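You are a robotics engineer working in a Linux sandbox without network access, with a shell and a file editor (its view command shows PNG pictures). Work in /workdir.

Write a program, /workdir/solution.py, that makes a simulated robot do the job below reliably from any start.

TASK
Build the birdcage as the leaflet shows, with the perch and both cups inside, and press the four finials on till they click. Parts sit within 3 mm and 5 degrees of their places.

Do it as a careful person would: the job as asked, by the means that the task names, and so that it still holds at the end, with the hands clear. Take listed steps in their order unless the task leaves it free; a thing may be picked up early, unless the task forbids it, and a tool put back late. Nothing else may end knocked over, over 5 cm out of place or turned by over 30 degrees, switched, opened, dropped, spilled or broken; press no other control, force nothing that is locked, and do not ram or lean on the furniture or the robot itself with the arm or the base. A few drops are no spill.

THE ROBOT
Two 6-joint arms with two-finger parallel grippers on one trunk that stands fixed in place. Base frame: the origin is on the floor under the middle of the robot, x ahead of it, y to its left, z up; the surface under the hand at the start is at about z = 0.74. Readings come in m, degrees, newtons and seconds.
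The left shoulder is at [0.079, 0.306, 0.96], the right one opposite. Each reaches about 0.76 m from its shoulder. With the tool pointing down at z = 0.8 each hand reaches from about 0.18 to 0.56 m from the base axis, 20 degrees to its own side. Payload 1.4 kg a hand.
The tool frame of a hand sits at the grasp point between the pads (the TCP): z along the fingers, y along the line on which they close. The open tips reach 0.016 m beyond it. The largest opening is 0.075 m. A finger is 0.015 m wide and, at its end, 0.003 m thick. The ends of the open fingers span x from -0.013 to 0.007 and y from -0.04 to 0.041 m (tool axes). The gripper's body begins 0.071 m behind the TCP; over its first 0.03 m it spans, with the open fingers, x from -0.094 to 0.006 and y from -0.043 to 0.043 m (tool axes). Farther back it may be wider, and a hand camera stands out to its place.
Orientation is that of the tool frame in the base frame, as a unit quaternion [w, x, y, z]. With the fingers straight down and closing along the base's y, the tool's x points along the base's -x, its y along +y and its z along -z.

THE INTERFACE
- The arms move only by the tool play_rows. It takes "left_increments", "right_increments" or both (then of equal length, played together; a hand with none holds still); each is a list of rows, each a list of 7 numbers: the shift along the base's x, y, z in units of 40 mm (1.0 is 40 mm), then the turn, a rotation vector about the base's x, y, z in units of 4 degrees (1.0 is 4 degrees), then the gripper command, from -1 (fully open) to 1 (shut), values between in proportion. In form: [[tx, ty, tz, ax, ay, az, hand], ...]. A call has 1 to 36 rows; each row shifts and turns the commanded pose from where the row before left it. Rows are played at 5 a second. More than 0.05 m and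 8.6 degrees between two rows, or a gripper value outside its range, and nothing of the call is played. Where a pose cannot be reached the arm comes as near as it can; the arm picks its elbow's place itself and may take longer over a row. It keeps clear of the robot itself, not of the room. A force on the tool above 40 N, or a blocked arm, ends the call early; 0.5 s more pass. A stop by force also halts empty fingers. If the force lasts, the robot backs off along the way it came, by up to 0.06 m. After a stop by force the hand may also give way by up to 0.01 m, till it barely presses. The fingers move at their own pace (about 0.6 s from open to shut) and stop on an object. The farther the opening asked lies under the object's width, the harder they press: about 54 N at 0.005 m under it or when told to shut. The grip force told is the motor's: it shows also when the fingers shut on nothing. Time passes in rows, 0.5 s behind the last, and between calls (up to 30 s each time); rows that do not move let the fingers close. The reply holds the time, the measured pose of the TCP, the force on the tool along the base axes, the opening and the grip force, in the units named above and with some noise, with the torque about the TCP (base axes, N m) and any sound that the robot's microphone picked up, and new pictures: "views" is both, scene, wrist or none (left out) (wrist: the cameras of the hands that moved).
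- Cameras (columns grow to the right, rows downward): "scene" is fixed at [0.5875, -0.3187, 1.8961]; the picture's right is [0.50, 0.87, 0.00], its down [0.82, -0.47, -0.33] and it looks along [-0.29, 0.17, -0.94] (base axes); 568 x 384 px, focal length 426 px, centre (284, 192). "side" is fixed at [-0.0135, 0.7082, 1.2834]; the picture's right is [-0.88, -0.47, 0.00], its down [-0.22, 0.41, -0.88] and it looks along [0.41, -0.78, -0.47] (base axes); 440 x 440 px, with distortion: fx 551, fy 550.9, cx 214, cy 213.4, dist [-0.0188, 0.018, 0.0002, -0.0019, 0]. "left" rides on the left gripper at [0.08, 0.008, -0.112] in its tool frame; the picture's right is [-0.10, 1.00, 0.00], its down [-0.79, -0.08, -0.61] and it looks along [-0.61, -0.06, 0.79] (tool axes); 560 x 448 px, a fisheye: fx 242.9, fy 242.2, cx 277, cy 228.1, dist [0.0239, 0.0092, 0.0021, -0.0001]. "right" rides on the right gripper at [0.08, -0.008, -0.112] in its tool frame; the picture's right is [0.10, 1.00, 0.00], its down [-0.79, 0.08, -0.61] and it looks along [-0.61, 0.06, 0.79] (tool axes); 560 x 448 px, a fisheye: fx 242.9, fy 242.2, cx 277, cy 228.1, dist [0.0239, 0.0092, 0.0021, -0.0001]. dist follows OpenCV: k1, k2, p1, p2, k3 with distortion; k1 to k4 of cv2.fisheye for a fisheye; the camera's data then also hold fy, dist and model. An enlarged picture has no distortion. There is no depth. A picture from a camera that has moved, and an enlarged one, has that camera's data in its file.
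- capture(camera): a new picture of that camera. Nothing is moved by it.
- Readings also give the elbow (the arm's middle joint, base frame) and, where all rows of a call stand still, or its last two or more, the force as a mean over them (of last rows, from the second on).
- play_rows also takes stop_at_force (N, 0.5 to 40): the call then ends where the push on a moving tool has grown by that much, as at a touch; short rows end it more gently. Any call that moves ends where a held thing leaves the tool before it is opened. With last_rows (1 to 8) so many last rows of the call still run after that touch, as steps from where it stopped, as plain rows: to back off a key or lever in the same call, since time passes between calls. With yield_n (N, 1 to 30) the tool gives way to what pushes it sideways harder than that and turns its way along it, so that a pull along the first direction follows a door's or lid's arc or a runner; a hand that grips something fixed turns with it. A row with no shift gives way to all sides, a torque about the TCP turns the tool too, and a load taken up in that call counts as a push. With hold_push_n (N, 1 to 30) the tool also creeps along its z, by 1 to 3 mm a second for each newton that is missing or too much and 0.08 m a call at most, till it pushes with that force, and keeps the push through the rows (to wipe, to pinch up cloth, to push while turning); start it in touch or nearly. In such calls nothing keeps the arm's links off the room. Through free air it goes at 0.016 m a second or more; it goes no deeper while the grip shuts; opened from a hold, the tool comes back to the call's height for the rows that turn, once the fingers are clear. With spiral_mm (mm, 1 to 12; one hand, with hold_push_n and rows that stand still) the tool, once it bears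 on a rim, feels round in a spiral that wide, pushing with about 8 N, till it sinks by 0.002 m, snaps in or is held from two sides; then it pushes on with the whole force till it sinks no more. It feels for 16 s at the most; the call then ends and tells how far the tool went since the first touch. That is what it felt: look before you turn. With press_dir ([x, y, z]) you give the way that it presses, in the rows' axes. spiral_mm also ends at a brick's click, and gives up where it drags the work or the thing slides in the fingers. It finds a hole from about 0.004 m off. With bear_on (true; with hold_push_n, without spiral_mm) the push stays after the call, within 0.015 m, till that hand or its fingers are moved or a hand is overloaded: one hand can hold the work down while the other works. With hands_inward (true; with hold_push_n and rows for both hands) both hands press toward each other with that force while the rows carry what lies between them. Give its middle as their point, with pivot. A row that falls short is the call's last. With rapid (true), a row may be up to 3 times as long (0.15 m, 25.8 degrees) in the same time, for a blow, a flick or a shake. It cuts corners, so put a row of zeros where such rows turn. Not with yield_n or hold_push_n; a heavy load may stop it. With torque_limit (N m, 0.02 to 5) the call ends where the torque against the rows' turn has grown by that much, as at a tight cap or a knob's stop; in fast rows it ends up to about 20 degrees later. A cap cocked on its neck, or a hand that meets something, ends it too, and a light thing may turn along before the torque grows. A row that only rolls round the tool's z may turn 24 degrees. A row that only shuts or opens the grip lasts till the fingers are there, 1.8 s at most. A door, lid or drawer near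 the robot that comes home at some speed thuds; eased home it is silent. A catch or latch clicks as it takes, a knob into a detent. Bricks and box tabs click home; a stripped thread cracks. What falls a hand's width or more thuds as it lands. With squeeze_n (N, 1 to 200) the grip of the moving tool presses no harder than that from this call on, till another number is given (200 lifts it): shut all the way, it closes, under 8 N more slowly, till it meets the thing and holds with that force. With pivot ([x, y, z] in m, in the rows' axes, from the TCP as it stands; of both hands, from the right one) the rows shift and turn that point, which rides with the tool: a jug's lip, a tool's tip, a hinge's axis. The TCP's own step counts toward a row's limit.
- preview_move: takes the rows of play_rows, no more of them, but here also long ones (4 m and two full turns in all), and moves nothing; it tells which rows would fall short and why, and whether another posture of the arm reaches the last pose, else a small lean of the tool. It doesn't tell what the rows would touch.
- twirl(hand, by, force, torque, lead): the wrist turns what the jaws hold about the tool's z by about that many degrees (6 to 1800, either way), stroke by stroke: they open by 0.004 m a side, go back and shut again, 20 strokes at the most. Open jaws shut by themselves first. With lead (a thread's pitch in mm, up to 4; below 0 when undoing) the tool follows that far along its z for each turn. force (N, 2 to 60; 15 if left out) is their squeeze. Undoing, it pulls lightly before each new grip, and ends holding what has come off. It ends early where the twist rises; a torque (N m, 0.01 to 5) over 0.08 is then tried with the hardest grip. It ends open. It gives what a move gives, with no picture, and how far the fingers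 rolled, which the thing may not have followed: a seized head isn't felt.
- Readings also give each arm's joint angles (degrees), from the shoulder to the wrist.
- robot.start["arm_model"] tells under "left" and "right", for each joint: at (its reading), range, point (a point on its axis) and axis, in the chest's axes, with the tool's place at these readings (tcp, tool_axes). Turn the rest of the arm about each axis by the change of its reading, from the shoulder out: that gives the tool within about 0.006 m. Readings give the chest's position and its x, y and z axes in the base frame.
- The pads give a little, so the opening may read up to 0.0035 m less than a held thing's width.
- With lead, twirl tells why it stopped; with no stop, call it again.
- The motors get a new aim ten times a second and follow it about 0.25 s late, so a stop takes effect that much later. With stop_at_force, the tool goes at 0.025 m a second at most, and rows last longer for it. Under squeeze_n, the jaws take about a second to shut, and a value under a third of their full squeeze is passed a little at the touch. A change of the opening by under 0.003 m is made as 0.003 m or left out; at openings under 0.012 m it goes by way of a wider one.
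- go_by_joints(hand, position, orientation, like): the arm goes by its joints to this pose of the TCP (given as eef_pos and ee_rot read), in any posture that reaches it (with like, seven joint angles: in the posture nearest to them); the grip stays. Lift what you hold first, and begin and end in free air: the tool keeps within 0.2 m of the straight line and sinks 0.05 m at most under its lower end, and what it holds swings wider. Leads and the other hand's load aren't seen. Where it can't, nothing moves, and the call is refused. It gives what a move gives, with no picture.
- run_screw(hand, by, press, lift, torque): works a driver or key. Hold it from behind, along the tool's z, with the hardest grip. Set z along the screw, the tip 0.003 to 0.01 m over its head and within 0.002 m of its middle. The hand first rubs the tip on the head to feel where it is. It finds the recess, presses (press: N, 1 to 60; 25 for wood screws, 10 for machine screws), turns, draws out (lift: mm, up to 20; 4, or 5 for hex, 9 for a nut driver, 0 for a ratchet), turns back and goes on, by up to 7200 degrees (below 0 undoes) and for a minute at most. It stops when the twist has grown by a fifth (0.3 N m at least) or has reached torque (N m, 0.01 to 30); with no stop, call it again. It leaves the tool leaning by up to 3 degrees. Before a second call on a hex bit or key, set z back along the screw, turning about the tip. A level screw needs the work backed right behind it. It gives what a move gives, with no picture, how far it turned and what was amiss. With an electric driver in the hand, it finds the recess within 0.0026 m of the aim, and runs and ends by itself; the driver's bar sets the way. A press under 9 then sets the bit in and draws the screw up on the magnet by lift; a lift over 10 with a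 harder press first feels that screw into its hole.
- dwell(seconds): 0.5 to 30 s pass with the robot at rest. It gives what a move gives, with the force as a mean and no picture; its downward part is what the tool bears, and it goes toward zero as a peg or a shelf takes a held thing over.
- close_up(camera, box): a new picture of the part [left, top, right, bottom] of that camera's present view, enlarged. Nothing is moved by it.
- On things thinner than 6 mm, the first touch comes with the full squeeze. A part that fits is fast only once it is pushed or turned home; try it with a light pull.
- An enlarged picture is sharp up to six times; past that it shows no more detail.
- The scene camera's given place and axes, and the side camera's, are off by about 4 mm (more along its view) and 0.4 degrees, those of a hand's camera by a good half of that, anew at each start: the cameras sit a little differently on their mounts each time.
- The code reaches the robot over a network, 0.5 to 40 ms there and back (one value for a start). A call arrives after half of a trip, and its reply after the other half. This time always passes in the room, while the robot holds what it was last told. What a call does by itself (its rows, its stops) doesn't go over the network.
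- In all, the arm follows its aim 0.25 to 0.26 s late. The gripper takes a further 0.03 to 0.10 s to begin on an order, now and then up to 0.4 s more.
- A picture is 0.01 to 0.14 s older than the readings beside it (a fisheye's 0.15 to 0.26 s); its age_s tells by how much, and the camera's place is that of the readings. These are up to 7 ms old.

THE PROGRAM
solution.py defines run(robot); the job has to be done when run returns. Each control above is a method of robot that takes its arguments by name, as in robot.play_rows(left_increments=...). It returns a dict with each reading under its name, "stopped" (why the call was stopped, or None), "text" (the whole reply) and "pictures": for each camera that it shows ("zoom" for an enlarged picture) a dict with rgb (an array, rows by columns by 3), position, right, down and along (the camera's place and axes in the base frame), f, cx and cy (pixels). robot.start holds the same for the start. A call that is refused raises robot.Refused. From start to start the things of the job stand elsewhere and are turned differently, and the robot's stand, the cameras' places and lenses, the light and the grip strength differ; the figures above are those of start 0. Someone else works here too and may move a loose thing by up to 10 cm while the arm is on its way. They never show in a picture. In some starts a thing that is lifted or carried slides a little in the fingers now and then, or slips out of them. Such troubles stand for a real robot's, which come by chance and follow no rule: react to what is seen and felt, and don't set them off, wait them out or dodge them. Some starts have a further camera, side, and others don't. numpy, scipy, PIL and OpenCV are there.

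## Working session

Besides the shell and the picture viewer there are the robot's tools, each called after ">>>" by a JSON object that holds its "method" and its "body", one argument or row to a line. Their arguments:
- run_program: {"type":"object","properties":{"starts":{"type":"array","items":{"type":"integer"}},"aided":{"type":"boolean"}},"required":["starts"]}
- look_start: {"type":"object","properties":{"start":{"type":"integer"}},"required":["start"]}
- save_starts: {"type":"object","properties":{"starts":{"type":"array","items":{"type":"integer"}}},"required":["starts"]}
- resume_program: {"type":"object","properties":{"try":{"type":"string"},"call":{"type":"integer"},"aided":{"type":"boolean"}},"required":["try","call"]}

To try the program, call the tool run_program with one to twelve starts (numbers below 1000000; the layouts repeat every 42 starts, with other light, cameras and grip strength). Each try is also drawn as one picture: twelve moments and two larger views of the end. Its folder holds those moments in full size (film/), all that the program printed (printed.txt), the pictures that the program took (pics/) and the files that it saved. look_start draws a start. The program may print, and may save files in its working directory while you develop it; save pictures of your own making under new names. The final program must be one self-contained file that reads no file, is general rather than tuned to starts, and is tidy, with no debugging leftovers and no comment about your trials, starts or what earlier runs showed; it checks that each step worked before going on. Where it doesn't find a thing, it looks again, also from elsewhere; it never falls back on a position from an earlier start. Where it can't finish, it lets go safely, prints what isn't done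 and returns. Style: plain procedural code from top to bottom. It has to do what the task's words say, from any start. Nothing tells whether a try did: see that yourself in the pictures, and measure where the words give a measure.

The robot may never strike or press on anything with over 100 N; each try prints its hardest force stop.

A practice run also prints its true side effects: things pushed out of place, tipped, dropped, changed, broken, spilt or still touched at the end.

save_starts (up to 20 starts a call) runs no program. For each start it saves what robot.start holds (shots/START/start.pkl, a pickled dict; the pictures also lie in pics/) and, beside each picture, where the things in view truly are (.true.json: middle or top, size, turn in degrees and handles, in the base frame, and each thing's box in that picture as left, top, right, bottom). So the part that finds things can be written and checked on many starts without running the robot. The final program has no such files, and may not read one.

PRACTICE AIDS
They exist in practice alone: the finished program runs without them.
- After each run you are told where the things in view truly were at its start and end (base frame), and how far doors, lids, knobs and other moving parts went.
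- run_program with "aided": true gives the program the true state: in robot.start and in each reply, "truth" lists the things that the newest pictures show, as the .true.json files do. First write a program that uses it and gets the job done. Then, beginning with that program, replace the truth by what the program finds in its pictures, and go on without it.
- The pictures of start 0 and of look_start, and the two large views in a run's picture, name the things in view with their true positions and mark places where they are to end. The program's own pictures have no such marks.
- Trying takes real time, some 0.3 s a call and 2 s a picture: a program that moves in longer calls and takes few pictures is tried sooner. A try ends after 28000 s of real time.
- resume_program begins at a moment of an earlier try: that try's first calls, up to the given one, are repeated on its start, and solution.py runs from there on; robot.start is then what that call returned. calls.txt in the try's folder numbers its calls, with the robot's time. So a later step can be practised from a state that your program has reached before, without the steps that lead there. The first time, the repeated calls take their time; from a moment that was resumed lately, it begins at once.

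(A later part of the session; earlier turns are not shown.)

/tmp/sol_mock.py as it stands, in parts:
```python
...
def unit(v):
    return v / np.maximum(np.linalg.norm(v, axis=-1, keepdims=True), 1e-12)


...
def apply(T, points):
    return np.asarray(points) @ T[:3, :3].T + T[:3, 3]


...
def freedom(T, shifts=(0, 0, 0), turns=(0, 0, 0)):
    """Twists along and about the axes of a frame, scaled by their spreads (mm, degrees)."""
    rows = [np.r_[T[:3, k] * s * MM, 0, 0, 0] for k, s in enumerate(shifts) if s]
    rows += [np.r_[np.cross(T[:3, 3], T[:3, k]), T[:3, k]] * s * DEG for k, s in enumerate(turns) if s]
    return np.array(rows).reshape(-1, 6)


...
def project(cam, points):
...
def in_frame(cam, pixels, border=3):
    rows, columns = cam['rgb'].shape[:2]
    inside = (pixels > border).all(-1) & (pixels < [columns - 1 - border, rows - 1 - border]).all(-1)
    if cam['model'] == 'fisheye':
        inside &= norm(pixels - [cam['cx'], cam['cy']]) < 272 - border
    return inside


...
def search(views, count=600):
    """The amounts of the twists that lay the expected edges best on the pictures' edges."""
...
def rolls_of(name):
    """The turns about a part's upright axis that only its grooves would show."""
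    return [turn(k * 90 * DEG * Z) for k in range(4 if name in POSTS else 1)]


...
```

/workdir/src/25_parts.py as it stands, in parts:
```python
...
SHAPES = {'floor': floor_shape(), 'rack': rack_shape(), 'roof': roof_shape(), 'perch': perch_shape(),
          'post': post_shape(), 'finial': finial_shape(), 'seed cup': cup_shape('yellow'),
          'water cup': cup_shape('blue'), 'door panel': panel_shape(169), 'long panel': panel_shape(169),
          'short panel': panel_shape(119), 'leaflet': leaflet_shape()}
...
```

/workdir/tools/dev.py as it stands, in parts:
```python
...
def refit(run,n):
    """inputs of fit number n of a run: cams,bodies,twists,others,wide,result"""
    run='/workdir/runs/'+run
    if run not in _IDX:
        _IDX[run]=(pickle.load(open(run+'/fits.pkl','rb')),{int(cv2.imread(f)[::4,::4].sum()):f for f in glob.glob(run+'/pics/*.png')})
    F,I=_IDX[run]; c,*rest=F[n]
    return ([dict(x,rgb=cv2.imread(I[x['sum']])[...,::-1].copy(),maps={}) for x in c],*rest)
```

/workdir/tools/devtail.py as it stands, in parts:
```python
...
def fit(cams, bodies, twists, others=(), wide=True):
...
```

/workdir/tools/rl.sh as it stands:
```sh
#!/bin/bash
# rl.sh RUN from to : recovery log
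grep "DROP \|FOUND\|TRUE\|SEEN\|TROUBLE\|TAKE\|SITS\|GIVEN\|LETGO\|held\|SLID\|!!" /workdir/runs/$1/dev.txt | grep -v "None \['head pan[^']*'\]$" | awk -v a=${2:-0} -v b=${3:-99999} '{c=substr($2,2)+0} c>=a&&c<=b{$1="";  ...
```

```bash
cd /workdir; tools/rl.sh 032_start7 240 | head -150
```

```text
#246 LETGO seed cup [.2 .5 -1.6] [.2 -0 .1] [-.7 -.2 9.7]
#262 TAKE floor right 4.00 [35 39 101 32 -4 40]>[46 36 108 29 10 -43] to [320 -0 740]/0
#272 held .0627 [1.2 .4 -5.5]
#279 LETGO floor [-3.4 -1.8 .3] [-.3 1 .3] [-1 -1 6.3]
#283 TAKE seed cup left 4.00 [-43 11 146 14 -8 44]>[-61 36 100 33 -7 41] to [269 -30 756]/-15
#295 held .0346 [-.1 -.5 -1 ]
#316 LETGO seed cup [.1 -.5 -.5] [.2 .2 -.1] [-.4 .3 13.2]
#320 SITS seed cup
#320 TAKE water cup right 4.00 [1 35 109 27 5 -13]>[38 40 96 36 -1 24] to [369 -30 756]/0
#334 held .0351 [-.4 -.5 -1.6]
#357 LETGO water cup [-.4 -.8 -.3] [-.1 .2 -.2] [-.3 .5 9.7]
#361 SITS water cup
#363 TAKE perch left 4.00 [11 4 140 31 10 -82]>[-49 32 101 38 7 -51] to [320 15 764]/-0
#371 held .0109 [.5 -.6 -1.9]
#371 DROP perch 4 [293 349 898]/90
#373 TROUBLE the perch slipped out of the fingers
#380 TRUE [([328, 321, 769]), -116.0, 93)]
#384 FOUND perch ([334, 330, 764]), 'z', [.9 , -.44, -.06]), 'x', [.44, .89, .05]))
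#384 TAKE perch left 2.37 [14 6 160 -19 -21 33]>[26 20 146 -9 36 -60] to [300 474 748]/180
#388 SEEN perch turned 1.0 [329 326.1 768.8] z [.895 -.442 -.065] x [.44 .89 .04]
#390 SEEN perch turned .5 [329.4 327 768.6] z [.898 -.435 -.062] x [.44 .9 .04]
#395 held .0104 [.9 -.5 -1.3]
#403 LETGO perch [-1.9 1.3 -1.1] [.4 .7 .1] [-3.4 -4.4 13.7]
#407 SEEN perch turned .1 [300.4 499.7 746.9] z [.001 1 .001] x [-1 0 0]
#407 TRUE [([300, 490, 747]), .0, 92)]
#407 TAKE perch left 4.37 [46 31 120 26 1 -47]>[35 43 98 36 1 -88] to [433 478 748]/-150
#409 SEEN perch turned 1.9 [300.3 497.2 746.9] z [.002 1 -.03 ] x [-1 0 -.01]
#411 SEEN perch turned .6 [299.5 497.9 747 ] z [-.005 1 -.022] x [-1 -.01 -.01]
#415 held .0107 [.2 -.2 -2.3]
#424 LETGO perch [-.5 -.9 -2.4] [-.2 -0 -0 ] [-3.4 .5 6.9]
#428 SEEN perch turned 1.3 [419.7 500.2 747.2] z [-.506 .862 -.022] x [-.86 -.51 -0 ]
#428 TRUE [([419, 491, 747]), 30.0, 92)]
#428 TAKE perch left 2.50 [41 50 91 48 -45 103]>[57 50 105 47 -38 -56] to [340 460 755]/30
#432 SEEN perch turned .7 [415.8 498.5 746.2] z [-.505 .863 -.028] x [-.86 -.51 -.01]
#434 SEEN perch turned .7 [415.5 498.8 746.6] z [-.515 .857 -.023] x [-.86 -.52 -.01]
#438 TROUBLE the perch is not where it was
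#445 TRUE [([418, 491, 747]), 30.0, 92)]
#449 FOUND perch ([425, 503, 742]), 'z', [-.5 , .87, -.02]), 'x', [-.87, -.5 , .01]))
#449 TAKE perch left 1.30 [41 52 87 50 -45 104]>[57 50 105 47 -38 -56] to [340 460 755]/30
#451 SEEN perch turned 1.5 [417.7 496.9 745.4] z [-.487 .873 -.027] x [-.87 -.49 -.01]
#453 SEEN perch turned .4 [416.4 497.3 746 ] z [-.49 .871 -.026] x [-.87 -.49 -0 ]
#458 TROUBLE the perch is not where it was
#465 TRUE [([418, 491, 747]), 29.0, 92)]
#469 FOUND perch ([426, 504, 740]), 'z', [-.5 , .87, -.03]), 'x', [-.87, -.5 , -0 ]))
#469 TAKE perch left 3.52 [22 45 95 36 -2 80]>[35 34 116 28 0 32] to [326 500 748]/-90
#471 SEEN perch turned 3.6 [417 498.6 744.5] z [-.476 .879 .008] x [-.88 -.48 .04]
#473 SEEN perch turned 1.0 [416.8 498.4 745.7] z [-.478 .878 -.009] x [-.88 -.48 .04]
#478 TROUBLE the perch is not where it was
#486 TRUE [([420, 491, 747]), 30.0, 92)]
#490 FOUND perch ([421, 497, 751]), 'z', [-.53, .85, .02]), 'x', [-.85, -.53, .03]))
#490 TAKE perch left 1.33 [42 49 90 49 -43 101]>[51 60 80 58 -40 -64] to [420 500 755]/30
#492 SEEN perch turned 4.6 [419.1 496.9 746 ] z [-.508 .86 -.036] x [-.86 -.51 -.03]
#494 SEEN perch turned 1.0 [417 498.4 746.5] z [-.519 .854 -.024] x [-.85 -.52 -.02]
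#497 held .0104 [0 .5 -1.6]
#507 LETGO perch [3 -4.6 .5] [-2 -1.1 1.1] [-2.4 2.6 7.7]
#511 SEEN perch turned 1.4 [421.7 497.8 783.3] z [0 0 1] x [.85 .52 0 ]
#511 TRUE [([421, 491, 781]), -149.0, 1)]
#511 TAKE perch left 4.00 [29 36 96 35 1 -5]>[-49 32 101 38 7 -51] to [320 15 764]/-0
#515 SEEN perch turned 3.7 [425.6 498.1 774.7] z [0 0 1] x [.86 .51 0 ]
#515 TRUE [([422, 490, 781]), -149.0, 0)]
#517 SEEN perch turned 2.9 [425.9 496.6 776.2] z [0 0 1] x [.85 .52 0 ]
#520 held .0109 [.6 .5 -2.4]
#543 LETGO perch [-.3 .3 -0 ] [-.1 -.1 -.2] [2 -1.5 10.5]
#547 SITS perch
#551 TAKE post 1 left 3.99 [1 15 112 51 -10 89]>[-66 32 86 55 9 -68] to [230 -68 764]/0
#559 held .0192 [-.7 -.4 -2 ]
#582 LETGO post 1 [-0 .3 -.1] [0 .1 .3] [-.3 1 9.1]
#586 SITS post 1
#590 TAKE post 4 left 3.88 [6 25 98 51 25 -86]>[-45 45 66 48 -18 39] to [411 -68 764]/90
#599 held .0192 [.2 .2 -1 ]
#627 LETGO post 4 [.7 .1 -.8] [-.2 -.4 .1] [1.4 -1.2 9.7]
#631 SITS post 4
#635 TAKE post 2 left 4.00 [12 16 111 41 -2 9]>[-37 34 82 54 -8 50] to [411 61 764]/180
#644 held .0192 [-.8 -.5 -1.3]
#644 DROP post 2 6 [402 457 952]/-84
#645 !! play_rows None ['heard: thud']
#646 TROUBLE the post 2 slipped out of the fingers
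#653 TRUE [([285, 417, 750]), -72.0, 90)]
#655 FOUND post 2 ([289, 426, 746]), 'z', [-.95, -.31, -.01]), 'x', [.31, -.95, -.01]))
#655 TAKE post 2 left 4.18 [27 29 125 23 1 6]>[16 59 67 52 0 74] to [534 441 750]/-150
#657 SEEN post 2 turned .5 [284.6 423.5 749.5] z [-.949 -.315 -.006] x [.31 -.95 -.01]
#659 SEEN post 2 turned .7 [283.9 423.9 750.7] z [-.948 -.318 -.008] x [.32 -.95 -.02]
#663 held .0192 [-.4 -.1 -1.3]
#672 LETGO post 2 [-.8 -.1 -.1] [.1 -.2 -.1] [-1.7 -.1 6.9]
#676 SEEN post 2 turned 2.6 [499.7 500.6 752.2] z [-.497 .868 -.011] x [-.87 -.5 -.04]
#676 TRUE [([498, 491, 750]), -150.0, 90)]
#676 TAKE post 2 left 2.84 [33 57 75 46 -45 92]>[69 30 137 19 -44 -80] to [300 460 754]/60
#680 SEEN post 2 turned 1.0 [498.8 501.3 751.4] z [-.5 .866 -.001] x [-.87 -.5 -.03]
#682 SEEN post 2 turned .8 [497.8 501.7 751 ] z [-.502 .865 -.001] x [-.86 -.5 -.02]
#686 held .0192 [2 2.1 -1.8]
#694 LETGO post 2 [5.1 -1.5 3.5] [-1.1 -1.7 .2] [-3.4 .4 7.7]
#698 SEEN post 2 turned .5 [301.7 460.9 826.4] z [0 0 1] x [.49 .87 0 ]
#698 TRUE [([302, 454, 823]), 60.0, 0)]
#698 TAKE post 2 left 4.00 [35 7 123 39 5 -28]>[-58 8 119 41 -6 29] to [231 61 764]/-90
#702 SEEN post 2 turned .3 [303.7 463.7 823.2] z [0 0 1] x [.5 .87 0 ]
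#704 SEEN post 2 turned .6 [303.4 462.8 823.9] z [0 0 1] x [.49 .87 0 ]
#710 held .0192 [.1 .7 -1.4]
#736 LETGO post 2 [-.1 -.4 -.2] [.1 0 -0 ] [1.2 -2.4 13.3]
#740 SITS post 2
#744 TAKE post 3 left 4.00 [3 25 98 44 -1 0]>[-37 35 82 54 -8 50] to [410 61 764]/180
#753 held .0192 [.8 -.1 -3 ]
#754 DROP post 3 1 [364 381 956]/-78
#755 !! play_rows None ['heard: thud']
#756 TROUBLE the post 3 slipped out of the fingers
#763 TRUE [([228, 55, 831]), -90.0, 0), ([395, 515, 750]), -164.0, 90)]
#765 FOUND post 3 ([394, 517, 760]), 'z', [-.26, .97, -.01]), 'x', [-.97, -.26, -.01]))
#765 TAKE post 3 left 2.76 [48 61 76 61 -29 -54]>[16 19 139 -1 52 -67] to [340 500 754]/180
#767 SEEN post 3 turned 1.6 [395.5 521.7 750.3] z [-.275 .961 -.012] x [-.96 -.28 -.03]
#769 SEEN post 3 turned .8 [394.5 523 750.9] z [-.274 .962 -.01 ] x [-.96 -.27 -.02]
#774 held .0192 [1.7 1.5 -1.3]
#782 LETGO post 3 [0 3.9 1.1] [1.3 0 .1] [-.4 -3.4 8.4]
#786 SEEN post 3 turned 1.2 [340.5 498.6 827.6] z [0 0 1] x [-1 -.02 0 ]
#786 TRUE [([228, 55, 831]), -90.0, 0)]
#786 TAKE post 3 left 4.00 [35 17 110 42 -5 30]>[-35 35 82 52 5 -38] to [410 61 764]/180
#790 SEEN post 3 turned .8 [343.4 499 822.9] z [0 0 1] x [-1 -.01 0 ]
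#792 SEEN post 3 turned .5 [342.8 500 823.8] z [0 0 1] x [-1 -.01 0 ]
#796 held .0192 [-1.2 -1.4 -1.9]
#824 LETGO post 3 [-.1 .9 -.5] [.3 -.2 -.1] [3 -1.2 12.2]
#828 SITS post 3
#832 TAKE long panel left 3.72 [-26 7 130 8 14 -24]>[-53 7 123 24 27 -50] to [320 61 764]/-0
#839 held .007 [0 -.4 -2 ]
#880 LETGO long panel [3 1.2 -2 ] [.2 -.8 -.2] [-7.5 3.4 15.6]
#884 SITS long panel
#887 TAKE short panel 1 left 3.51 [-19 2 139 -1 12 -18]>[-35 28 97 26 -32 45] to [410 -3 764]/-90
#894 held .007 [.8 -.7 -2.2]
#895 DROP short panel 1 3 [368 199 964]/-20
#896 !! play_rows None ['heard: thud']
#897 TROUBLE the short panel 1 slipped out of the fingers
#904 TRUE [([247, 197, 809]), 180.0, 99)]
#907 FOUND short panel 1 ([249, 212, 798]), 'z', [.01, -.13, .99]), 'x', [-1 , .04, .01]))
#907 TAKE short panel 1 left 2.93 [-38 -12 145 32 17 -35]>[-61 11 114 33 -10 24] to [230 -3 764]/90
#911 SEEN short panel 1 turned 3.8 [251.7 207.6 806.9] z [.036 -.094 .995] x [-1 .08 .04]
#913 SEEN short panel 1 turned 2.5 [251.7 205.5 807.3] z [0 0 1] x [-1 .09 0 ]
#919 held .0065 [.1 -.8 -1.8]
#925 SLID short panel 1 [-.5 -3.5 .1] [-7.8 .2 -.6]
#930 SLID short panel 1 [-2.5 -1.3 -4.2] [-2.5 .6 -1 ]
#961 SLID short panel 1 [3 .3 -1.5] [1.5 -.7 2.2]
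#1033 !! play_rows stopped in row 12 (left hand): the force on the tool changed by as much as was asked; the commanded pose now lies on the
#1040 !! play_rows stopped in row 4 (left hand): the force on the tool changed by as much as was asked; the commanded pose now lies on the 
#1047 !! play_rows stopped in row 5 (left hand): the force on the tool changed by as much as was asked; the commanded pose now lies on the 
#1054 !! play_rows stopped in row 4 (left hand): the force on the tool changed by as much as was asked; the commanded pose now lies on the 
#1059 TROUBLE the short panel 1 does not go home
#1097 !! play_rows stopped in row 11 (left hand): the force on the tool changed by as much as was asked; the commanded pose now lies on the
#1115 LETGO short panel 1 [-17.1 -11.9 -8.9] [-2.5 3.4 1.6] [-4.9 -1.8 5.3]
#1119 TROUBLE the floor is not where it was
#1194 TROUBLE nowhere to be seen: floor, long panel, short panel 1, post 1, post 2, post 3, post 4, perch, seed cup, water cup
#1206 TAKE short panel 2 left 2.77 [-10 -3 147 -11 7 -10]>[-36 30 94 37 -43 65] to [377 -16 764]/-110
#1214 held .007 [.1 .6 -2.4]
#1225 SLID short panel 2 [.6 .3 -3.2] [1.2 -.8 .4]
#1256 LETGO short panel 2 [-1.3 -2.9 -2.5] [-1.2 .5 -.3] [-.5 2.2 9.7]
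```

```bash
cd /workdir; python3 - <<'EOF'
import pickle,numpy as np
np.set_printoptions(precision=4,suppress=True,linewidth=200)
M=pickle.load(open('/workdir/runs/032_start7/moves.pkl','rb'))
for c,d in M:
    if 433<=c<=439 or 453<=c<=459 or 473<=c<=479 or 494<=c<=498: a,r,f,t=d['left']; print(c,(a[:3,3]*1000).round(1),(r[:3,3]*1000).round(1),f)
EOF
grep "  fit " runs/032_start12/dev.txt | awk '{c=substr($2,2)+0} (c>=807&&c<=809)||(c>=839&&c<=841)||(c>=862&&c<=864)||(c>=877&&c<=879)' | cut -c8-150; grep "  fit " runs/032_start7/dev.txt | awk '{c=substr($2,2)+0} (c==434||c==453||c==473||c==494)' | cut -c8-150;  grep "  fit " runs/032_start12/dev.txt | awk '{c=substr($2,2)+0} (c==507)' | cut -c8-150
```

```text
433 [411.9 496.8 779.4] [412.3 496.1 780.6] [0.4, 0.1, 0.9]
435 [411.8 497.2 757.8] [412.1 496.9 757.3] [-0.4, 0.5, 1.0]
436 [411.8 497.1 757.7] [412.1 496.9 757.4] [0.7, -0.5, -0.5]
437 [411.8 497.1 757.7] [412.2 496.8 757.4] [-0.1, 0.0, 0.7]
438 [411.8 496.9 807.9] [411.9 497.3 806.3] [0.8, -0.4, -1.3]
439 [ 160.5  474.  1060.2] [ 160.4  473.5 1060.7] [0.4, 1.8, 0.4]
454 [412.5 495.6 757. ] [411.5 494.7 757.8] [2.4, 3.2, -2.6]
455 [412.9 495.9 756.7] [412.9 496.1 757.1] [-2.4, -3.3, 0.9]
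456 [412.9 495.9 756.7] [412.4 496.3 757.2] [1.3, 2.1, 0.4]
457 [412.9 495.9 756.7] [412.  495.3 756.6] [1.4, 1.0, -0.2]
458 [412.8 495.7 807. ] [412.4 496.2 805.7] [-0.1, -0.4, -1.2]
459 [ 160.5  474.  1060.2] [ 161.2  474.7 1061.1] [1.0, 0.1, 1.9]
474 [419.5 488.7 756.9] [420.1 487.7 758.7] [0.2, 0.0, 1.4]
475 [419.3 489.1 756.3] [419.9 488.3 757.6] [-2.8, -1.9, 1.0]
476 [419.3 489.1 756.3] [421.1 489.5 757.3] [-1.1, -1.6, 2.4]
477 [419.3 489.1 756.3] [417.1 487.3 757.7] [-0.3, -0.4, 3.1]
478 [419.1 489.1 806.6] [419.2 488.5 805. ] [1.2, 0.4, -1.0]
479 [418.9 489.  846.8] [419.4 489.1 844.5] [0.4, 0.4, -1.1]
495 [406.2 507.9 757.3] [406.3 507.7 757.2] [-1.0, -1.7, 1.4]
496 [406.3 507.9 757.3] [406.3 507.6 757.1] [-0.8, -0.9, 0.8]
497 [406.2 507.7 792.5] [406.2 507.6 789.9] [0.0, 0.5, -1.6]
498 [406.2 507.6 822.7] [406.3 507.9 821.2] [-0.3, 0.9, -1.3]
#807   fit 1078 trace<see_fallen ['short panel'] x1 share 0.65 n 291 [ 1.3  8.1 -3.9] [-2.4 -0.5 -0. ]
#807   fit 1079 trace<see_fallen ['short panel'] x1 share 0.65 n 291 [ 1.   7.7 -3.8] [-2.4 -0.4  0.1]
#807   fit 1080 trace<see_fallen ['short panel'] x1 share 0.65 n 291 [ 1.1  7.9 -3.8] [-2.4 -0.5  0.1]
#807   fit 1081 trace<see_fallen ['short panel'] x1 share 0.64 n 291 [ 0.3  0.6 -0.3] [ 0.  -0.1 -0.2]
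#807   fit 1082 trace<see_fallen ['short panel'] x1 share 0.66 n 291 [ 0.7  1.  -0.4] [ 0.  -0.2 -0.4]
#809   fit 1083 trace<see_fallen ['short panel'] x1 share 0.48 n 257 [-1.2  1.   0.7] [-0.5  0.3  0.2]
#809   fit 1084 trace<see_fallen ['short panel'] x1 share 0.43 n 257 [-2.2  1.   1.7] [-0.1  0.5  0.7]
#809   fit 1085 trace<see_fallen ['short panel'] x1 share 0.45 n 257 [-0.7  0.7  0.2] [-0.8  0.3  0. ]
#809   fit 1086 trace<see_fallen ['short panel'] x1 share 0.45 n 257 [ 0.  -0.1 -0.4] [-0.2  0.  -0. ]
#809   fit 1087 trace<see_fallen ['short panel'] x1 share 0.46 n 257 [ 0.1 -0.1 -0.4] [-0.2 -0.  -0. ]
#839   fit 1284 trace<see_fallen ['short panel'] x1 share 0.72 n 291 [ 5.3 13.2 -6.6] [-2.4 -1.4 -2. ]
#839   fit 1285 trace<see_fallen ['short panel'] x1 share 0.67 n 289 [ 3.  11.  -5.5] [-2.4 -1.  -0.9]
#839   fit 1286 trace<see_fallen ['short panel'] x1 share 0.67 n 289 [ 3.4 11.4 -5.7] [-2.4 -1.  -1. ]
#839   fit 1287 trace<see_fallen ['short panel'] x1 share 0.70 n 294 [ 1.6  1.4 -0.7] [-0.  -0.3 -0.7]
#839   fit 1288 trace<see_fallen ['short panel'] x1 share 0.70 n 294 [ 1.5  1.3 -0.7] [-0.  -0.3 -0.7]
#841   fit 1289 trace<see_fallen ['short panel'] x1 share 0.47 n 256 [-0.7  1.5  2.8] [-0.5  0.3  0.4]
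#841   fit 1290 trace<see_fallen ['short panel'] x1 share 0.48 n 256 [-0.7  1.5  2.8] [-0.5  0.3  0.4]
#841   fit 1291 trace<see_fallen ['short panel'] x1 share 0.47 n 256 [-0.8  1.5  2.8] [-0.5  0.3  0.4]
#841   fit 1292 trace<see_fallen ['short panel'] x1 share 0.50 n 256 [-0.2  0.2  0.2] [0.1 0.  0.1]
#841   fit 1293 trace<see_fallen ['short panel'] x1 share 0.50 n 256 [-0.2  0.1  0.1] [0.1 0.  0.1]
#862   fit 1387 trace<see_fallen ['short panel'] x1 share 0.44 n 322 [ 0.7 -3.7 -0.6] [-4.5  0.   0.1]
#862   fit 1388 trace<see_fallen ['short panel'] x1 share 0.55 n 327 [0.5 2.4 5.4] [-0.9  0.2  0.7]
#862   fit 1389 trace<see_fallen ['short panel'] x1 share 0.44 n 322 [ 0.7 -3.6 -0.6] [-4.5  0.   0.1]
#862   fit 1390 trace<see_fallen ['short panel'] x1 share 0.55 n 327 [ 0. -0.  0.] [-0. -0. -0.]
#862   fit 1391 trace<see_fallen ['short panel'] x1 share 0.55 n 327 [ 0.  -0.1  0. ] [-0. -0.  0.]
#864   fit 1392 trace<see_fallen ['short panel'] x1 share 0.47 n 300 [0.5 0.2 0.5] [ 1.  -1.3 -0.7]
#864   fit 1393 trace<see_fallen ['short panel'] x1 share 0.46 n 301 [0.4 0.4 0.5] [ 1.  -1.3 -0.7]
#864   fit 1394 trace<see_fallen ['short panel'] x1 share 0.46 n 302 [-0.1 -1.9 -1.3] [-0.4 -0.3 -0.5]
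#864   fit 1395 trace<see_fallen ['short panel'] x1 share 0.47 n 301 [-0.   0.2  0. ] [ 0. -0.  0.]
#864   fit 1396 trace<see_fallen ['short panel'] x1 share 0.47 n 302 [-0.1  0.1  0. ] [ 0.1 -0.   0. ]
#877   fit 1490 trace<see_fallen ['short panel'] x1 share 0.61 n 300 [ 1.1 -1.2 -1.5] [-0.6 -0.5  0.1]
#877   fit 1491 trace<see_fallen ['short panel'] x1 share 0.62 n 300 [ 1.1 -1.2 -1.5] [-0.6 -0.5  0.1]
#877   fit 1492 trace<see_fallen ['short panel'] x1 share 0.61 n 300 [ 1.1 -1.3 -1.5] [-0.6 -0.5  0.1]
#877   fit 1493 trace<see_fallen ['short panel'] x1 share 0.61 n 300 [-0. -0. -0.] [-0. -0. -0.]
#877   fit 1494 trace<see_fallen ['short panel'] x1 share 0.61 n 300 [-0. -0. -0.] [-0.  0.  0.]
#879   fit 1495 trace<see_fallen ['short panel'] x1 share 0.61 n 315 [-1.2 -0.1  0.6] [0.3 0.2 0.1]
#879   fit 1496 trace<see_fallen ['short panel'] x1 share 0.62 n 315 [-1.2 -0.1  0.6] [0.3 0.2 0.1]
#879   fit 1497 trace<see_fallen ['short panel'] x1 share 0.61 n 315 [-1.2 -0.1  0.6] [0.3 0.2 0.1]
#879   fit 1498 trace<see_fallen ['short panel'] x1 share 0.61 n 315 [-0.  -0.1  0. ] [-0.  0.  0.]
#879   fit 1499 trace<see_fallen ['short panel'] x1 share 0.60 n 315 [-0.  -0.1  0. ] [-0.  0.  0.]
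#434   fit 377 trace<see_fallen ['perch'] x1 share 0.65 n 161 [-0.   0.4  0.2] [0.2 0.1 0.6]
#434   fit 378 trace<see_fallen ['perch'] x1 share 0.64 n 161 [-0.   0.4  0.2] [0.3 0.1 0.6]
#434   fit 379 trace<see_fallen ['perch'] x1 share 0.65 n 161 [-0.   0.4  0.2] [0.3 0.1 0.6]
#434   fit 380 trace<see_fallen ['perch'] x1 share 0.64 n 161 [-0.  0.  0.] [ 0. -0.  0.]
#434   fit 381 trace<see_fallen ['perch'] x1 share 0.63 n 161 [-0.  0.  0.] [0. 0. 0.]
#453   fit 480 trace<see_fallen ['perch'] x1 share 0.63 n 161 [-1.2  0.3  0.5] [-0.1  0.4  0.2]
#453   fit 481 trace<see_fallen ['perch'] x1 share 0.55 n 161 [-1.2  0.4  0.5] [-0.2 -0.4  0.2]
#453   fit 482 trace<see_fallen ['perch'] x1 share 0.55 n 161 [-1.3  0.4  0.5] [-0.2 -0.4  0.2]
#453   fit 483 trace<see_fallen ['perch'] x1 share 0.64 n 161 [-0.   0.1  0. ] [0. 0. 0.]
#453   fit 484 trace<see_fallen ['perch'] x1 share 0.64 n 161 [-0.   0.1  0. ] [0. 0. 0.]
#473   fit 583 trace<see_fallen ['perch'] x1 share 0.75 n 168 [-0.2 -0.2  1.5] [-0.8 -0.5  0.1]
#473   fit 584 trace<see_fallen ['perch'] x1 share 0.75 n 168 [-0.2 -0.2  1.5] [-0.8 -0.5  0.1]
#473   fit 585 trace<see_fallen ['perch'] x1 share 0.75 n 168 [-0.2 -0.2  1.5] [-0.7 -0.5  0.1]
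#473   fit 586 trace<see_fallen ['perch'] x1 share 0.76 n 168 [0.  0.  0.1] [-0.1 -0.1  0. ]
#473   fit 587 trace<see_fallen ['perch'] x1 share 0.76 n 168 [0.  0.  0.1] [-0.1 -0.1  0. ]
#494   fit 686 trace<see_fallen ['perch'] x1 share 0.61 n 152 [-1.6  1.4  0.1] [0.4 0.3 0.7]
#494   fit 687 trace<see_fallen ['perch'] x1 share 0.62 n 152 [-1.6  1.4  0.1] [0.4 0.4 0.7]
#494   fit 688 trace<see_fallen ['perch'] x1 share 0.58 n 153 [-1.5  1.1  0. ] [0.4 0.4 0.7]
#494   fit 689 trace<see_fallen ['perch'] x1 share 0.61 n 152 [-0.2  0.3  0.1] [0.1 0.  0.1]
#494   fit 690 trace<see_fallen ['perch'] x1 share 0.61 n 152 [-0.2  0.3  0.1] [0.1 0.  0.1]
#507   fit 632 trace<see_fallen ['post'] x1 share 0.88 n 270 [ 0.9  0.3 -2.6] [0.1 0.5 1.4]
#507   fit 633 trace<see_fallen ['post'] x1 share 0.78 n 218 [ 0.8  0.4 -2.5] [0.1 0.5 1.3]
#507   fit 634 trace<see_fallen ['post'] x1 share 0.76 n 248 [ 0.9  0.3 -2.6] [0.  0.6 1.5]
#507   fit 635 trace<see_fallen ['post'] x1 share 0.87 n 300 [ 1.   0.3 -2.7] [0.  0.5 1.5]
#507   fit 636 trace<see_fallen ['post'] x1 share 0.89 n 270 [ 1.   0.3 -2.7] [0.1 0.5 1.4]
#507   fit 637 trace<see_fallen ['post'] x1 share 0.78 n 218 [ 0.8  0.4 -2.5] [0.1 0.6 1.3]
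#507   fit 638 trace<see_fallen ['post'] x1 share 0.76 n 248 [ 0.9  0.3 -2.6] [0.  0.6 1.5]
#507   fit 639 trace<see_fallen ['post'] x1 share 0.75 n 271 [ 6.4 -1.  -0.4] [-0.2 -2.8 -2.9]
#507   fit 640 trace<see_fallen ['post'] x1 share 0.88 n 270 [ 0.9  0.3 -2.6] [0.1 0.5 1.4]
#507   fit 641 trace<see_fallen ['post'] x1 share 0.78 n 218 [ 0.8  0.4 -2.5] [0.1 0.6 1.3]
#507   fit 642 trace<see_fallen ['post'] x1 share 0.76 n 248 [ 0.9  0.3 -2.6] [0.  0.6 1.5]
#507   fit 643 trace<see_fallen ['post'] x1 share 0.87 n 300 [ 1.   0.3 -2.7] [0.  0.5 1.5]
#507   fit 644 trace<see_fallen ['post'] x1 share 0.87 n 300 [ 0.1  0.  -0.2] [0.  0.  0.1]
#507   fit 645 trace<see_fallen ['post'] x1 share 0.86 n 300 [ 0.1  0.  -0.2] [0.  0.  0.1]
```

```bash
cd /workdir; cat tools/dev.py; python3 tools/fm.py 032_start12 my/t.png 1.0 632 635; cat src/40_vision.py
```

```text
import glob,sys,pickle,time,json,os
sys.path.insert(0,'/workdir/tools')
for f in sorted(glob.glob('/workdir/src/*.py')): exec(compile(open(f).read(),f,'exec'))
from mont import mont
from truth import truth
np.set_printoptions(precision=4,suppress=True,linewidth=200)
def draw(cam,bodies,others=(),scale=1,im=None,col=(255,0,255),meas=False):
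    if im is None: im=cv2.resize(cam['rgb'][...,::-1].copy(),None,fx=scale,fy=scale,interpolation=cv2.INTER_CUBIC)
    e=expected_edges(cam,list(bodies),list(others)+cam.get('screens',[]),np.eye(6))
    if not len(e['pixels']): return im
    o,c=measure(cam,e,2)
    for p,oo,cc in zip(e['pixels'],o,c):
        k=col if not meas else ((0,255,0) if abs(oo)<.9 and cc>.4 else (0,0,255))
        x,y=((p+.5)*scale-.5).round().astype(int); im[max(y,0):y+1+(scale>1),max(x,0):x+1+(scale>1)]=k
    return im
_IDX={}
def refit(run,n):
    """inputs of fit number n of a run: cams,bodies,twists,others,wide,result"""
    run='/workdir/runs/'+run
    if run not in _IDX:
        _IDX[run]=(pickle.load(open(run+'/fits.pkl','rb')),{int(cv2.imread(f)[::4,::4].sum()):f for f in glob.glob(run+'/pics/*.png')})
    F,I=_IDX[run]; c,*rest=F[n]
    return ([dict(x,rgb=cv2.imread(I[x['sum']])[...,::-1].copy(),maps={}) for x in c],*rest)
# ---------------------------------------------------------------- pictures

def camera(picture):
    """A picture with its camera's pose as a matrix."""
    T = np.eye(4)
    u, _, v = np.linalg.svd(np.array([picture['right'], picture['down'], picture['along']]).T)
    T[:3, :3], T[:3, 3] = u @ v, picture['position']
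    return dict(picture, T=T, fy=picture.get('fy', picture['f']), model=picture.get('model'), maps={})


def bend(cam, theta):
    return theta * (1 + sum(k * theta ** (2 * i + 2) for i, k in enumerate(cam['dist'])))


def project(cam, points):
    p = (np.asarray(points) - cam['T'][:3, 3]) @ cam['T'][:3, :3]
    if cam['model'] == 'fisheye':
        r = np.hypot(p[..., 0], p[..., 1]) + 1e-12
        xy = p[..., :2] * (bend(cam, np.arctan2(r, p[..., 2])) / r)[..., None]
    else:
        xy = p[..., :2] / np.maximum(p[..., 2:], 1e-4)
    return xy * [cam['f'], cam['fy']] + [cam['cx'] - 0.5, cam['cy'] - 0.5]


def ray(cam, pixels):
    xy = (np.asarray(pixels, float) - [cam['cx'] - 0.5, cam['cy'] - 0.5]) / [cam['f'], cam['fy']]
    r = norm(xy)[..., None] + 1e-12
    theta = np.arctan(r)
    if cam['model'] == 'fisheye':
        theta = r
        for _ in range(6):
            theta = theta * r / bend(cam, theta)
    return np.concatenate([xy / r * np.sin(theta), np.cos(theta)], -1) @ cam['T'][:3, :3].T


def on_level(cam, pixels, z):
    d = ray(cam, pixels)
    return cam['T'][:3, 3] + d * (z - cam['T'][2, 3]) / np.minimum(d[..., 2:], -1e-6)


def in_frame(cam, pixels, border=3):
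    rows, columns = cam['rgb'].shape[:2]
    inside = (pixels > border).all(-1) & (pixels < [columns - 1 - border, rows - 1 - border]).all(-1)
    if cam['model'] == 'fisheye':
        inside &= norm(pixels - [cam['cx'], cam['cy']]) < 272 - border
    return inside


def colour_map(cam, colour):
    """How well each pixel fits a material's colour, from 0 to 1."""
    if colour not in cam['maps']:
        if 'hsv' not in cam['maps']:
            smooth = cv2.GaussianBlur(cam['rgb'].astype(np.float32), (0, 0), 0.8)
            cam['maps']['hsv'] = cv2.cvtColor(smooth / 255, cv2.COLOR_RGB2HSV)
        hue, saturation, value = cv2.split(cam['maps']['hsv'])
        middle, width, soft, least, most, darkest, brightest = HUES[colour]
        like = np.clip((width - np.abs(wrap(hue - middle, 360))) / soft + 1, 0, 1)
        like *= np.clip(np.minimum(saturation - least, most - saturation) / 0.1 + 1, 0, 1)
        like *= np.clip(np.minimum(value / darkest, brightest / (value + 1e-3)) * 2 - 1, 0, 1)
        cam['maps'][colour] = like.astype(np.float32)
    return cam['maps'][colour]


def toned(cam):
    """The picture on a scale that gives edges in the shade their due."""
    if 'toned' not in cam['maps']:
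        cam['maps']['toned'] = cv2.GaussianBlur(np.sqrt(cam['rgb'].astype(np.float32) + 6), (0, 0), 0.7)
    return cam['maps']['toned']


def sample(image, pixels):
    flat = pixels.reshape(len(pixels), -1, 2).astype(np.float32)
    values = cv2.remap(image, flat[..., 0], flat[..., 1], cv2.INTER_LINEAR, borderMode=cv2.BORDER_REPLICATE)
    return values.reshape(pixels.shape[:-1] + image.shape[2:])


# ---------------------------------------------------------------- fitting shapes to pictures

def hidden(eye, points, bodies, grow=-0.25 * MM):
    """Which points the bodies, as (shape, pose), hide from the eye."""
    result = np.zeros(len(points), bool)
    for part, T in bodies:
        back = inv(T)
        start = apply(back, eye)
        way = apply(back, points) - start
        length2 = (way * way).sum(1)
        for s in part['solids']:
            to = s['middle'] - start
            along = np.clip(way @ to / length2, 0, 1)
            near = np.nonzero((norm(along[:, None] * way - to) < s['radius'] + abs(grow)) & ~result)[0]
            if len(near):
                height = s['planes'][:, :3] @ start + s['planes'][:, 3] - grow - part.get('blur', 0)
                rate = way[near] @ s['planes'][:, :3].T
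                t = -height / np.where(np.abs(rate) < 1e-12, 1e-12, rate)
                first = np.where(rate < 0, t, 0).max(1)
                last = np.where(rate >= 0, t, 1).min(1)
                result[near] = (first < last) & (first < 1) & (first > 0)
    return result


def outline_points(eye, part, T):
    """Points of a body's edges that face the eye: place, tangent, way into the material, colour."""
    e = apply(inv(T), eye)
    p, tangent, n1, n2, colour = np.split(part['edges'], [3, 6, 9, 12], 1)
    view = unit(e - p)
    f1, f2 = (view * n1).sum(1), (view * n2).sum(1)
    front, back = np.where((f1 > f2)[:, None], n1, n2), np.where((f1 > f2)[:, None], n2, n1)
    inward = -unit(back - front * (back * front).sum(1, keepdims=True))
    blunt = (n1 * n2).sum(1) > 0.8      # such an edge shows only as an outline
    rows = [np.c_[p, tangent, inward, colour][np.where(blunt, f1 * f2 < 0, np.maximum(f1, f2) > 0.08)]]
    middle, axis, r, nr, nz, colour = np.split(part['turned'], [3, 6, 7, 8, 9], 1)
    height = ((e - middle) * axis).sum(1, keepdims=True)
    across = e - middle - height * axis
    cosine = (r - nz * height / np.maximum(nr, 1e-6)) / (norm(across)[:, None] + 1e-9)
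    sine = np.sqrt(np.maximum(1 - cosine ** 2, 0))
    for sign in (1, -1):
        out = unit(across) * cosine + np.cross(axis, unit(across)) * sine * sign
        p, normal = middle + r * out, nr * out + nz * axis
        rows.append(np.c_[p, unit(np.cross(normal, e - p)), -normal, colour][sine[:, 0] > 0.1])
    rows = np.vstack(rows)
    rows[:, :3] = apply(T, rows[:, :3])
    rows[:, 3:6], rows[:, 6:9] = rows[:, 3:6] @ T[:3, :3].T, rows[:, 6:9] @ T[:3, :3].T
    return rows


def expected_edges(cam, bodies, others, twists):
    """Where a picture should show the bodies' edges, and how the twists would move them."""
    eye = cam['T'][:3, 3]
    rows = np.vstack([outline_points(eye, part, T) for part, T in bodies])
    rows = rows[in_frame(cam, project(cam, rows[:, :3]))]
    rows = rows[~hidden(eye, rows[:, :3], bodies + others)]
    p = rows[:, :3]
    pixels = project(cam, p)
    slope = np.stack([project(cam, p + 1e-5 * a) - pixels for a in (X, Y, Z)], -1) / 1e-5
    along = np.einsum('nij,nj->ni', slope, rows[:, 3:6])
    across = unit(along)[:, ::-1] * [1, -1]
    across *= np.sign(np.einsum('nij,nj,ni->n', slope, rows[:, 6:9], across) + 1e-12)[:, None]
    motion = twists[None, :, :3] + np.cross(twists[None, :, 3:], p[:, None])
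    keep = norm(along) > 0.2 * np.linalg.norm(slope, axis=(1, 2))
    return {'pixels': pixels[keep], 'across': across[keep], 'colour': rows[keep, 9].astype(int),
            'moves': np.einsum('nij,nmj->nim', slope, motion)[keep]}


def edge_maps(cam, colour, level):
    """For 16 directions, how strong an edge with this colour on its inner side lies near each spot."""
    key = (colour, level)
    if key not in cam['maps']:
        if level == 0:
            gx, gy = (cv2.Sobel(toned(cam), cv2.CV_32F, *d, scale=0.125) for d in ((1, 0), (0, 1)))
            xx, xy, yy = (gx * gx).sum(-1), (gx * gy).sum(-1), (gy * gy).sum(-1)
            total, like, maps = xx + yy + 1e-9, colour_map(cam, COLOURS[colour]), []
            broad = np.sqrt(sum((cv2.GaussianBlur(g, (0, 0), 2.5) ** 2).sum(-1) for g in (gx, gy)))
            sharp = np.maximum(np.sqrt(total) - broad, 0) * 1.5
            strength = sharp ** 2 / (sharp ** 2 + FAINT ** 2)
            for c, s in zip(np.cos(np.arange(16) * np.pi / 8), np.sin(np.arange(16) * np.pi / 8)):
                share = (c * c * xx + 2 * c * s * xy + s * s * yy) / total
                inner = np.roll(like, (-round(2 * s), -round(2 * c)), (0, 1))
                outer = np.roll(like, (round(2 * s), round(2 * c)), (0, 1))
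                share *= share
                maps.append(cv2.convertScaleAbs(strength * share * share * (0.1 + inner * (0.9 - 0.3 * outer)),
                                                alpha=FULL_EDGE))
        else:
            finer = edge_maps(cam, colour, level - 1)
            maps = [cv2.dilate(m, np.ones((2, 2)), anchor=(0, 0))[::2, ::2].copy() for m in finer['sharp']]
        soft = [cv2.scaleAdd(m, 0.3, cv2.GaussianBlur(cv2.dilate(m, np.ones((3, 3))), (0, 0), 0.8)) for m in maps]
        cam['maps'][key] = {'sharp': maps, 'soft': np.array(soft)}
    return cam['maps'][key]


def match(cam, e, pick, guesses, level):
    """For each guess of the twists' amounts, how many of the picked edges then lie on the picture's."""
    score = np.zeros(len(guesses))
    for colour in np.unique(e['colour'][pick]):
        k = pick[e['colour'][pick] == colour]
        maps = edge_maps(cam, colour, level)['soft']
        bins = np.round(np.arctan2(e['across'][k, 1], e['across'][k, 0]) / (np.pi / 8)).astype(int) % 16
        u, v = (np.clip((e['pixels'][k, i] + 0.5 + guesses @ e['moves'][k, i].T) / 2 ** level,
                        0, maps.shape[2 - i] - 1).astype(int) for i in (0, 1))
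        score += maps[bins, v, u].sum(1) / FULL_EDGE
    return score


def search(views, count=600):
    """The amounts of the twists that lay the expected edges best on the pictures' edges."""
    picks = [RNG.permutation(len(e['pixels']))[:260] for _, e in views]
    moves = np.vstack([np.einsum('ni,nim->nm', e['across'][k], e['moves'][k]) for (_, e), k in zip(views, picks)])
    metric = moves.T @ moves / len(moves)
    size = len(metric)
    top = int(np.clip(np.log2(np.sqrt(np.trace(metric)) / 1.5 + 1e-9), 0, 4))
    guesses = np.vstack([np.zeros(size), RNG.normal(size=(3 * count, size)) * 1.2])
    for level in [top] + list(range(top, -1, -1)) + [0]:
        score = -0.004 * (guesses ** 2).sum(1)
        score += sum(match(cam, e, pick, guesses, level) for (cam, e), pick in zip(views, picks)) / len(moves)
        best = guesses[np.argsort(-score)[:count // 15]]
        spread = np.linalg.cholesky(inv(metric * size / (1.3 * 2 ** level) ** 2 + 3 * np.eye(size)))
        steps = RNG.normal(size=(count, size)) @ spread.T * RNG.uniform(0.3, 1.2, (count, 1))
        guesses = np.vstack([best, best[(RNG.random(count) ** 2 * len(best)).astype(int)] + steps])
    return best[0]


def measure(cam, e, span):
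    """How far across each expected edge the picture's edge lies (pixels), and how clear it is."""
    steps = np.arange(-span - 4, span + 4.1, 0.5)
    along = e['across'][:, ::-1] * [1, -1]
    spots = e['pixels'][:, None] + steps[:, None] * e['across'][:, None]
    profile = sum(sample(toned(cam), spots + k * along[:, None]) for k in (-2, -1, 0, 1, 2)) / 5
    slope = norm(profile[:, 2:] - profile[:, :-2])
    inner = np.zeros(spots.shape[:2])
    for colour in np.unique(e['colour']):
        k = e['colour'] == colour
        inner[k] = sample(colour_map(cam, COLOURS[colour]), spots[k] + 2 * e['across'][k, None])
    a, b, c = slope[:, 5:-7], slope[:, 6:-6], slope[:, 7:-5]
    sharp = np.maximum(b - np.minimum(slope[:, :-12], slope[:, 12:]), 0) * 1.2
    offset = steps[7:-7] + 0.25 * (a - c) / np.minimum(a - 2 * b + c, -1e-9)
    clear = ((b >= a) & (b > c)) * sharp ** 2 / (sharp ** 2 + FAINT ** 2) * (0.25 + 0.75 * inner[:, 7:-7])
    pick = (clear * b ** 0.3 * np.exp(-(steps[7:-7] / span) ** 2)).argmax(1)
    rows = np.arange(len(pick))
    return np.clip(offset[rows, pick], -span - 1, span + 1), clear[rows, pick]


def fit(cams, bodies, twists, others=()):
    """Move the bodies together, along the twists, onto their edges in the pictures.

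    Gives the motion, the share of the edges that were found, their number and what is still unsure."""
    amounts, size = np.zeros(len(twists)), len(twists)
    result = {'move': np.eye(4), 'share': 0.0, 'count': 0, 'unsure': twists, 'twist': np.zeros(6)}
    for span in (0, 0, 3, 2, 1.5, 1.5):        # two wide searches, then ever closer measurements
        move = twist(amounts @ twists)
        moved = [(part, move @ T) for part, T in bodies]
        views = [(cam, expected_edges(cam, moved, list(others) + cam.get('screens', []), twists)) for cam in cams]
        views = [(cam, e) for cam, e in views if len(e['pixels']) > 3]
        if sum(len(e['pixels']) for _, e in views) < 12:
            return result
        if span == 0:
            scale = 0.35 if amounts.any() else 1.0
            amounts = amounts + scale * search([(cam, dict(e, moves=e['moves'] * scale)) for cam, e in views])
            continue
        offset, clear = np.hstack([measure(cam, e, span) for cam, e in views])
        moves = np.vstack([np.einsum('ni,nim->nm', e['across'], e['moves']) for _, e in views])
        step = np.zeros(size)
        for width in (span, span / 2, span / 3, span / 3):
            weight = clear / (1 + ((offset - moves @ step) / width) ** 2) ** 2 / PIXEL_NOISE ** 2
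            information = (moves.T * weight) @ moves + np.eye(size)
            step = np.linalg.solve(information, moves.T @ (weight * offset) - amounts)
        amounts = amounts + step
    found = clear * (np.abs(offset - moves @ step) < 0.9)
    return {'move': twist(amounts @ twists), 'share': found.mean(), 'count': len(found), 'twist': amounts @ twists,
            'unsure': np.linalg.cholesky(inv(information)).T @ twists}
```

View /workdir/my/t.png

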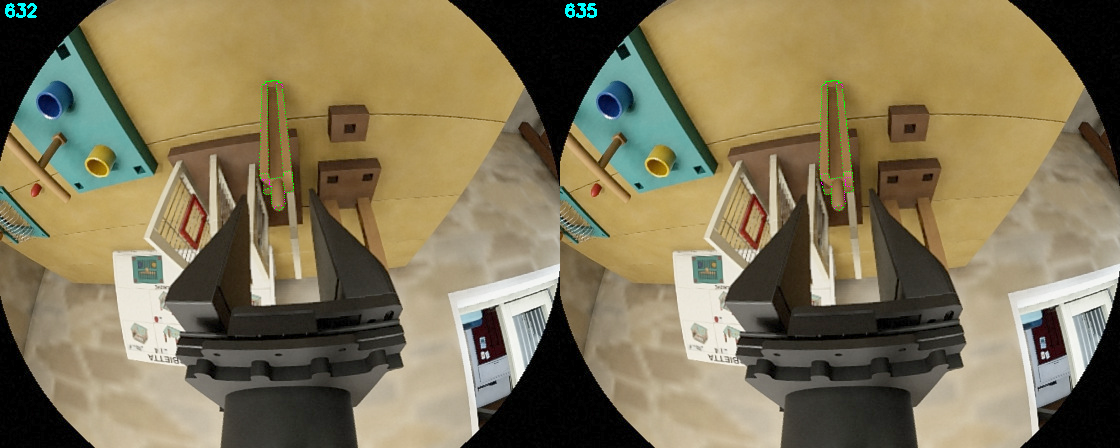

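```bash
cd /workdir; cat > my/g1.py <<'EOF'
exec(open('/workdir/tools/dev.py').read())
import re
ims=[]; res=[]
for run in ['030_start129','030_start132','029_start126','032_start12']:
    L=[int(re.search(r'fit (\d+)',l).group(1)) for l in open(f'/workdir/runs/{run}/dev.txt') if "miss<feel_in ['post']" in l]
    for n in L[::max(len(L)//7,1)]:
        cams,bodies,tw,others,wide,f=refit(run,n)
        T=f['move']@bodies[0][1]
        for z in cams:
            if z['model']=='fisheye': continue
            top=apply(T,0.13*Z); px=project(z,top)
            if not in_frame(z,px,100): continue
            down=unit(z['T'][:3,3]-top)[2]
            sc=[fit([z],[(SHAPES['post'],T@r)],freedom(T,(.4,.4,.4)),others) for r in rolls_of('post 1')]
            s=np.array([x['share'] for x in sc]); res.append((down,s[0]-s[1:].max()))
            print(run,n,'down %.2f'%down,s.round(2),[x['count'] for x in sc],'OK' if s.argmax()==0 else 'WRONG')
EOF
timeout 550 python3 my/g1.py | tail -60; sed -n 1,60p src/55_looking.py
```

```text
# ---------------------------------------------------------------- looking with a hand's camera

def enlarged(robot, name, cam, points):
    """A close-up of a camera's view that holds these points."""
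    pixels = project(cam, points)
    rows, columns = cam['rgb'].shape[:2]
    aspect, least = (np.array([columns / rows, 1]), 26) if name == 'scene' else (np.ones(2), 42)
    half = min(max((np.ptp(pixels, axis=0) / aspect).max() / 2 + 6, least), rows / 2.7) * aspect
    middle = np.clip((pixels.min(0) + pixels.max(0)) / 2, half, [columns, rows] - half)
    reply = robot.close_up(camera=name, box=[int(v) for v in (*(middle - half), *(middle + half))])
    return dict(camera(reply['pictures']['zoom']), T=cam['T'], screens=cam['screens'])


def corners_of(bodies):
    return np.vstack([apply(T, s['corners']) for part, T in bodies for s in part['solids']])


def mount(hand, cams):
    """Give pictures of a hand the camera's true place, and the fingers and other arm as screens."""
    arm, tool = ARMS[hand], true_tool(hand)
    fingers = dict(finger_shape(arm['opening'] / MM / 2), blur=1.5 * MM)
    for cam in cams:
        cam.update(T=tool @ arm['mount'], screens=[(fingers, tool)] + arm_bodies(other(hand)))
    return cams


def snapshot(robot, hand):
    cam = camera(robot.capture(camera=hand)['pictures'][hand])
    ARMS[hand]['read'] = cam['T'] @ inv(ARMS[hand]['told mount'])
    return mount(hand, [cam])[0]


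def find_mount(hand, picture):
    """Where a hand's camera really sits, from the open fingers in its picture."""
    arm, cam = ARMS[hand], camera(picture)
    arm['told mount'] = cam['T'] = inv(arm['read']) @ cam['T']
    fits = [fit([cam], [(finger_shape(37.45), np.eye(4))], freedom(cam['T'], [2.5] * 3, [0.25] * 3)) for _ in range(3)]
    arm['mount'] = inv(max(fits, key=lambda f: f['share'])['move']) @ cam['T']


def error_slopes(hand):
    """The twist of the true tool for a unit of each error."""
    e, back = ARMS[hand]['error'], inv(true_tool(hand))
    moves = [true_tool(hand, error=e + 1e-6 * step) @ back for step in np.eye(len(e))]
    return np.array([np.r_[T[:3, 3], T[2, 1], T[0, 2], T[1, 0]] for T in moves]).T / 1e-6


def forget_nearby(hand):
    """What was learnt about the error nearby fades as the arm moves on."""
    arm, q = ARMS[hand], joints(hand, ARMS[hand]['read'])
    keep = np.r_[np.ones(18), [np.exp(-norm(q - arm['looked from']) - 0.01)] * 6]
    arm['error'] = arm['error'] * keep
    arm['doubt'] = arm['doubt'] * np.outer(keep, keep) + np.diag((1 - keep ** 2) * ERROR_SPREAD ** 2)
    arm['looked from'] = q


def locate(hand, cams, names, slack, least=0.4):
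    """Fit things to a hand's pictures, and share the correction between the arm's errors and their place.

    Slack is how far (mm) the things may have slid on the table, all together."""
```

```bash
cd /workdir; grep "miss<feel_in\|miss<" runs/030_start129/dev.txt | head -5 | cut -c1-140; grep -c "<" runs/030_start129/dev.txt; grep "\['post'\]" runs/030_start129/dev.txt | awk '{print $5}' | sort | uniq -c
```

```text
 664.6 #521   fit 307 miss<g ['post'] x4 share 0.70 n 713 [0.  0.4 0.1] [ 0.2 -0.   0.2]
 678.2 #535   fit 317 miss<g ['post'] x4 share 0.68 n 683 [-0.1  0.2 -0.2] [0.1 0.1 0. ]
 678.2 #539   fit 324 miss<g ['post'] x4 share 0.58 n 639 [ 0.1 -0.3 -0.3] [-0.1 -0.  -0.6]
 687.0 #546   fit 334 miss<g ['post'] x4 share 0.59 n 652 [ 0.1 -0.3 -0.2] [-0.1 -0.  -0.6]
 748.4 #577   fit 363 miss<g ['post'] x4 share 0.56 n 434 [-0.1  0.   0. ] [ 0.1  0.1 -0.9]
749
      4 check_seat<g
      8 locate<see
     37 miss<g
     10 seen<see_load
```

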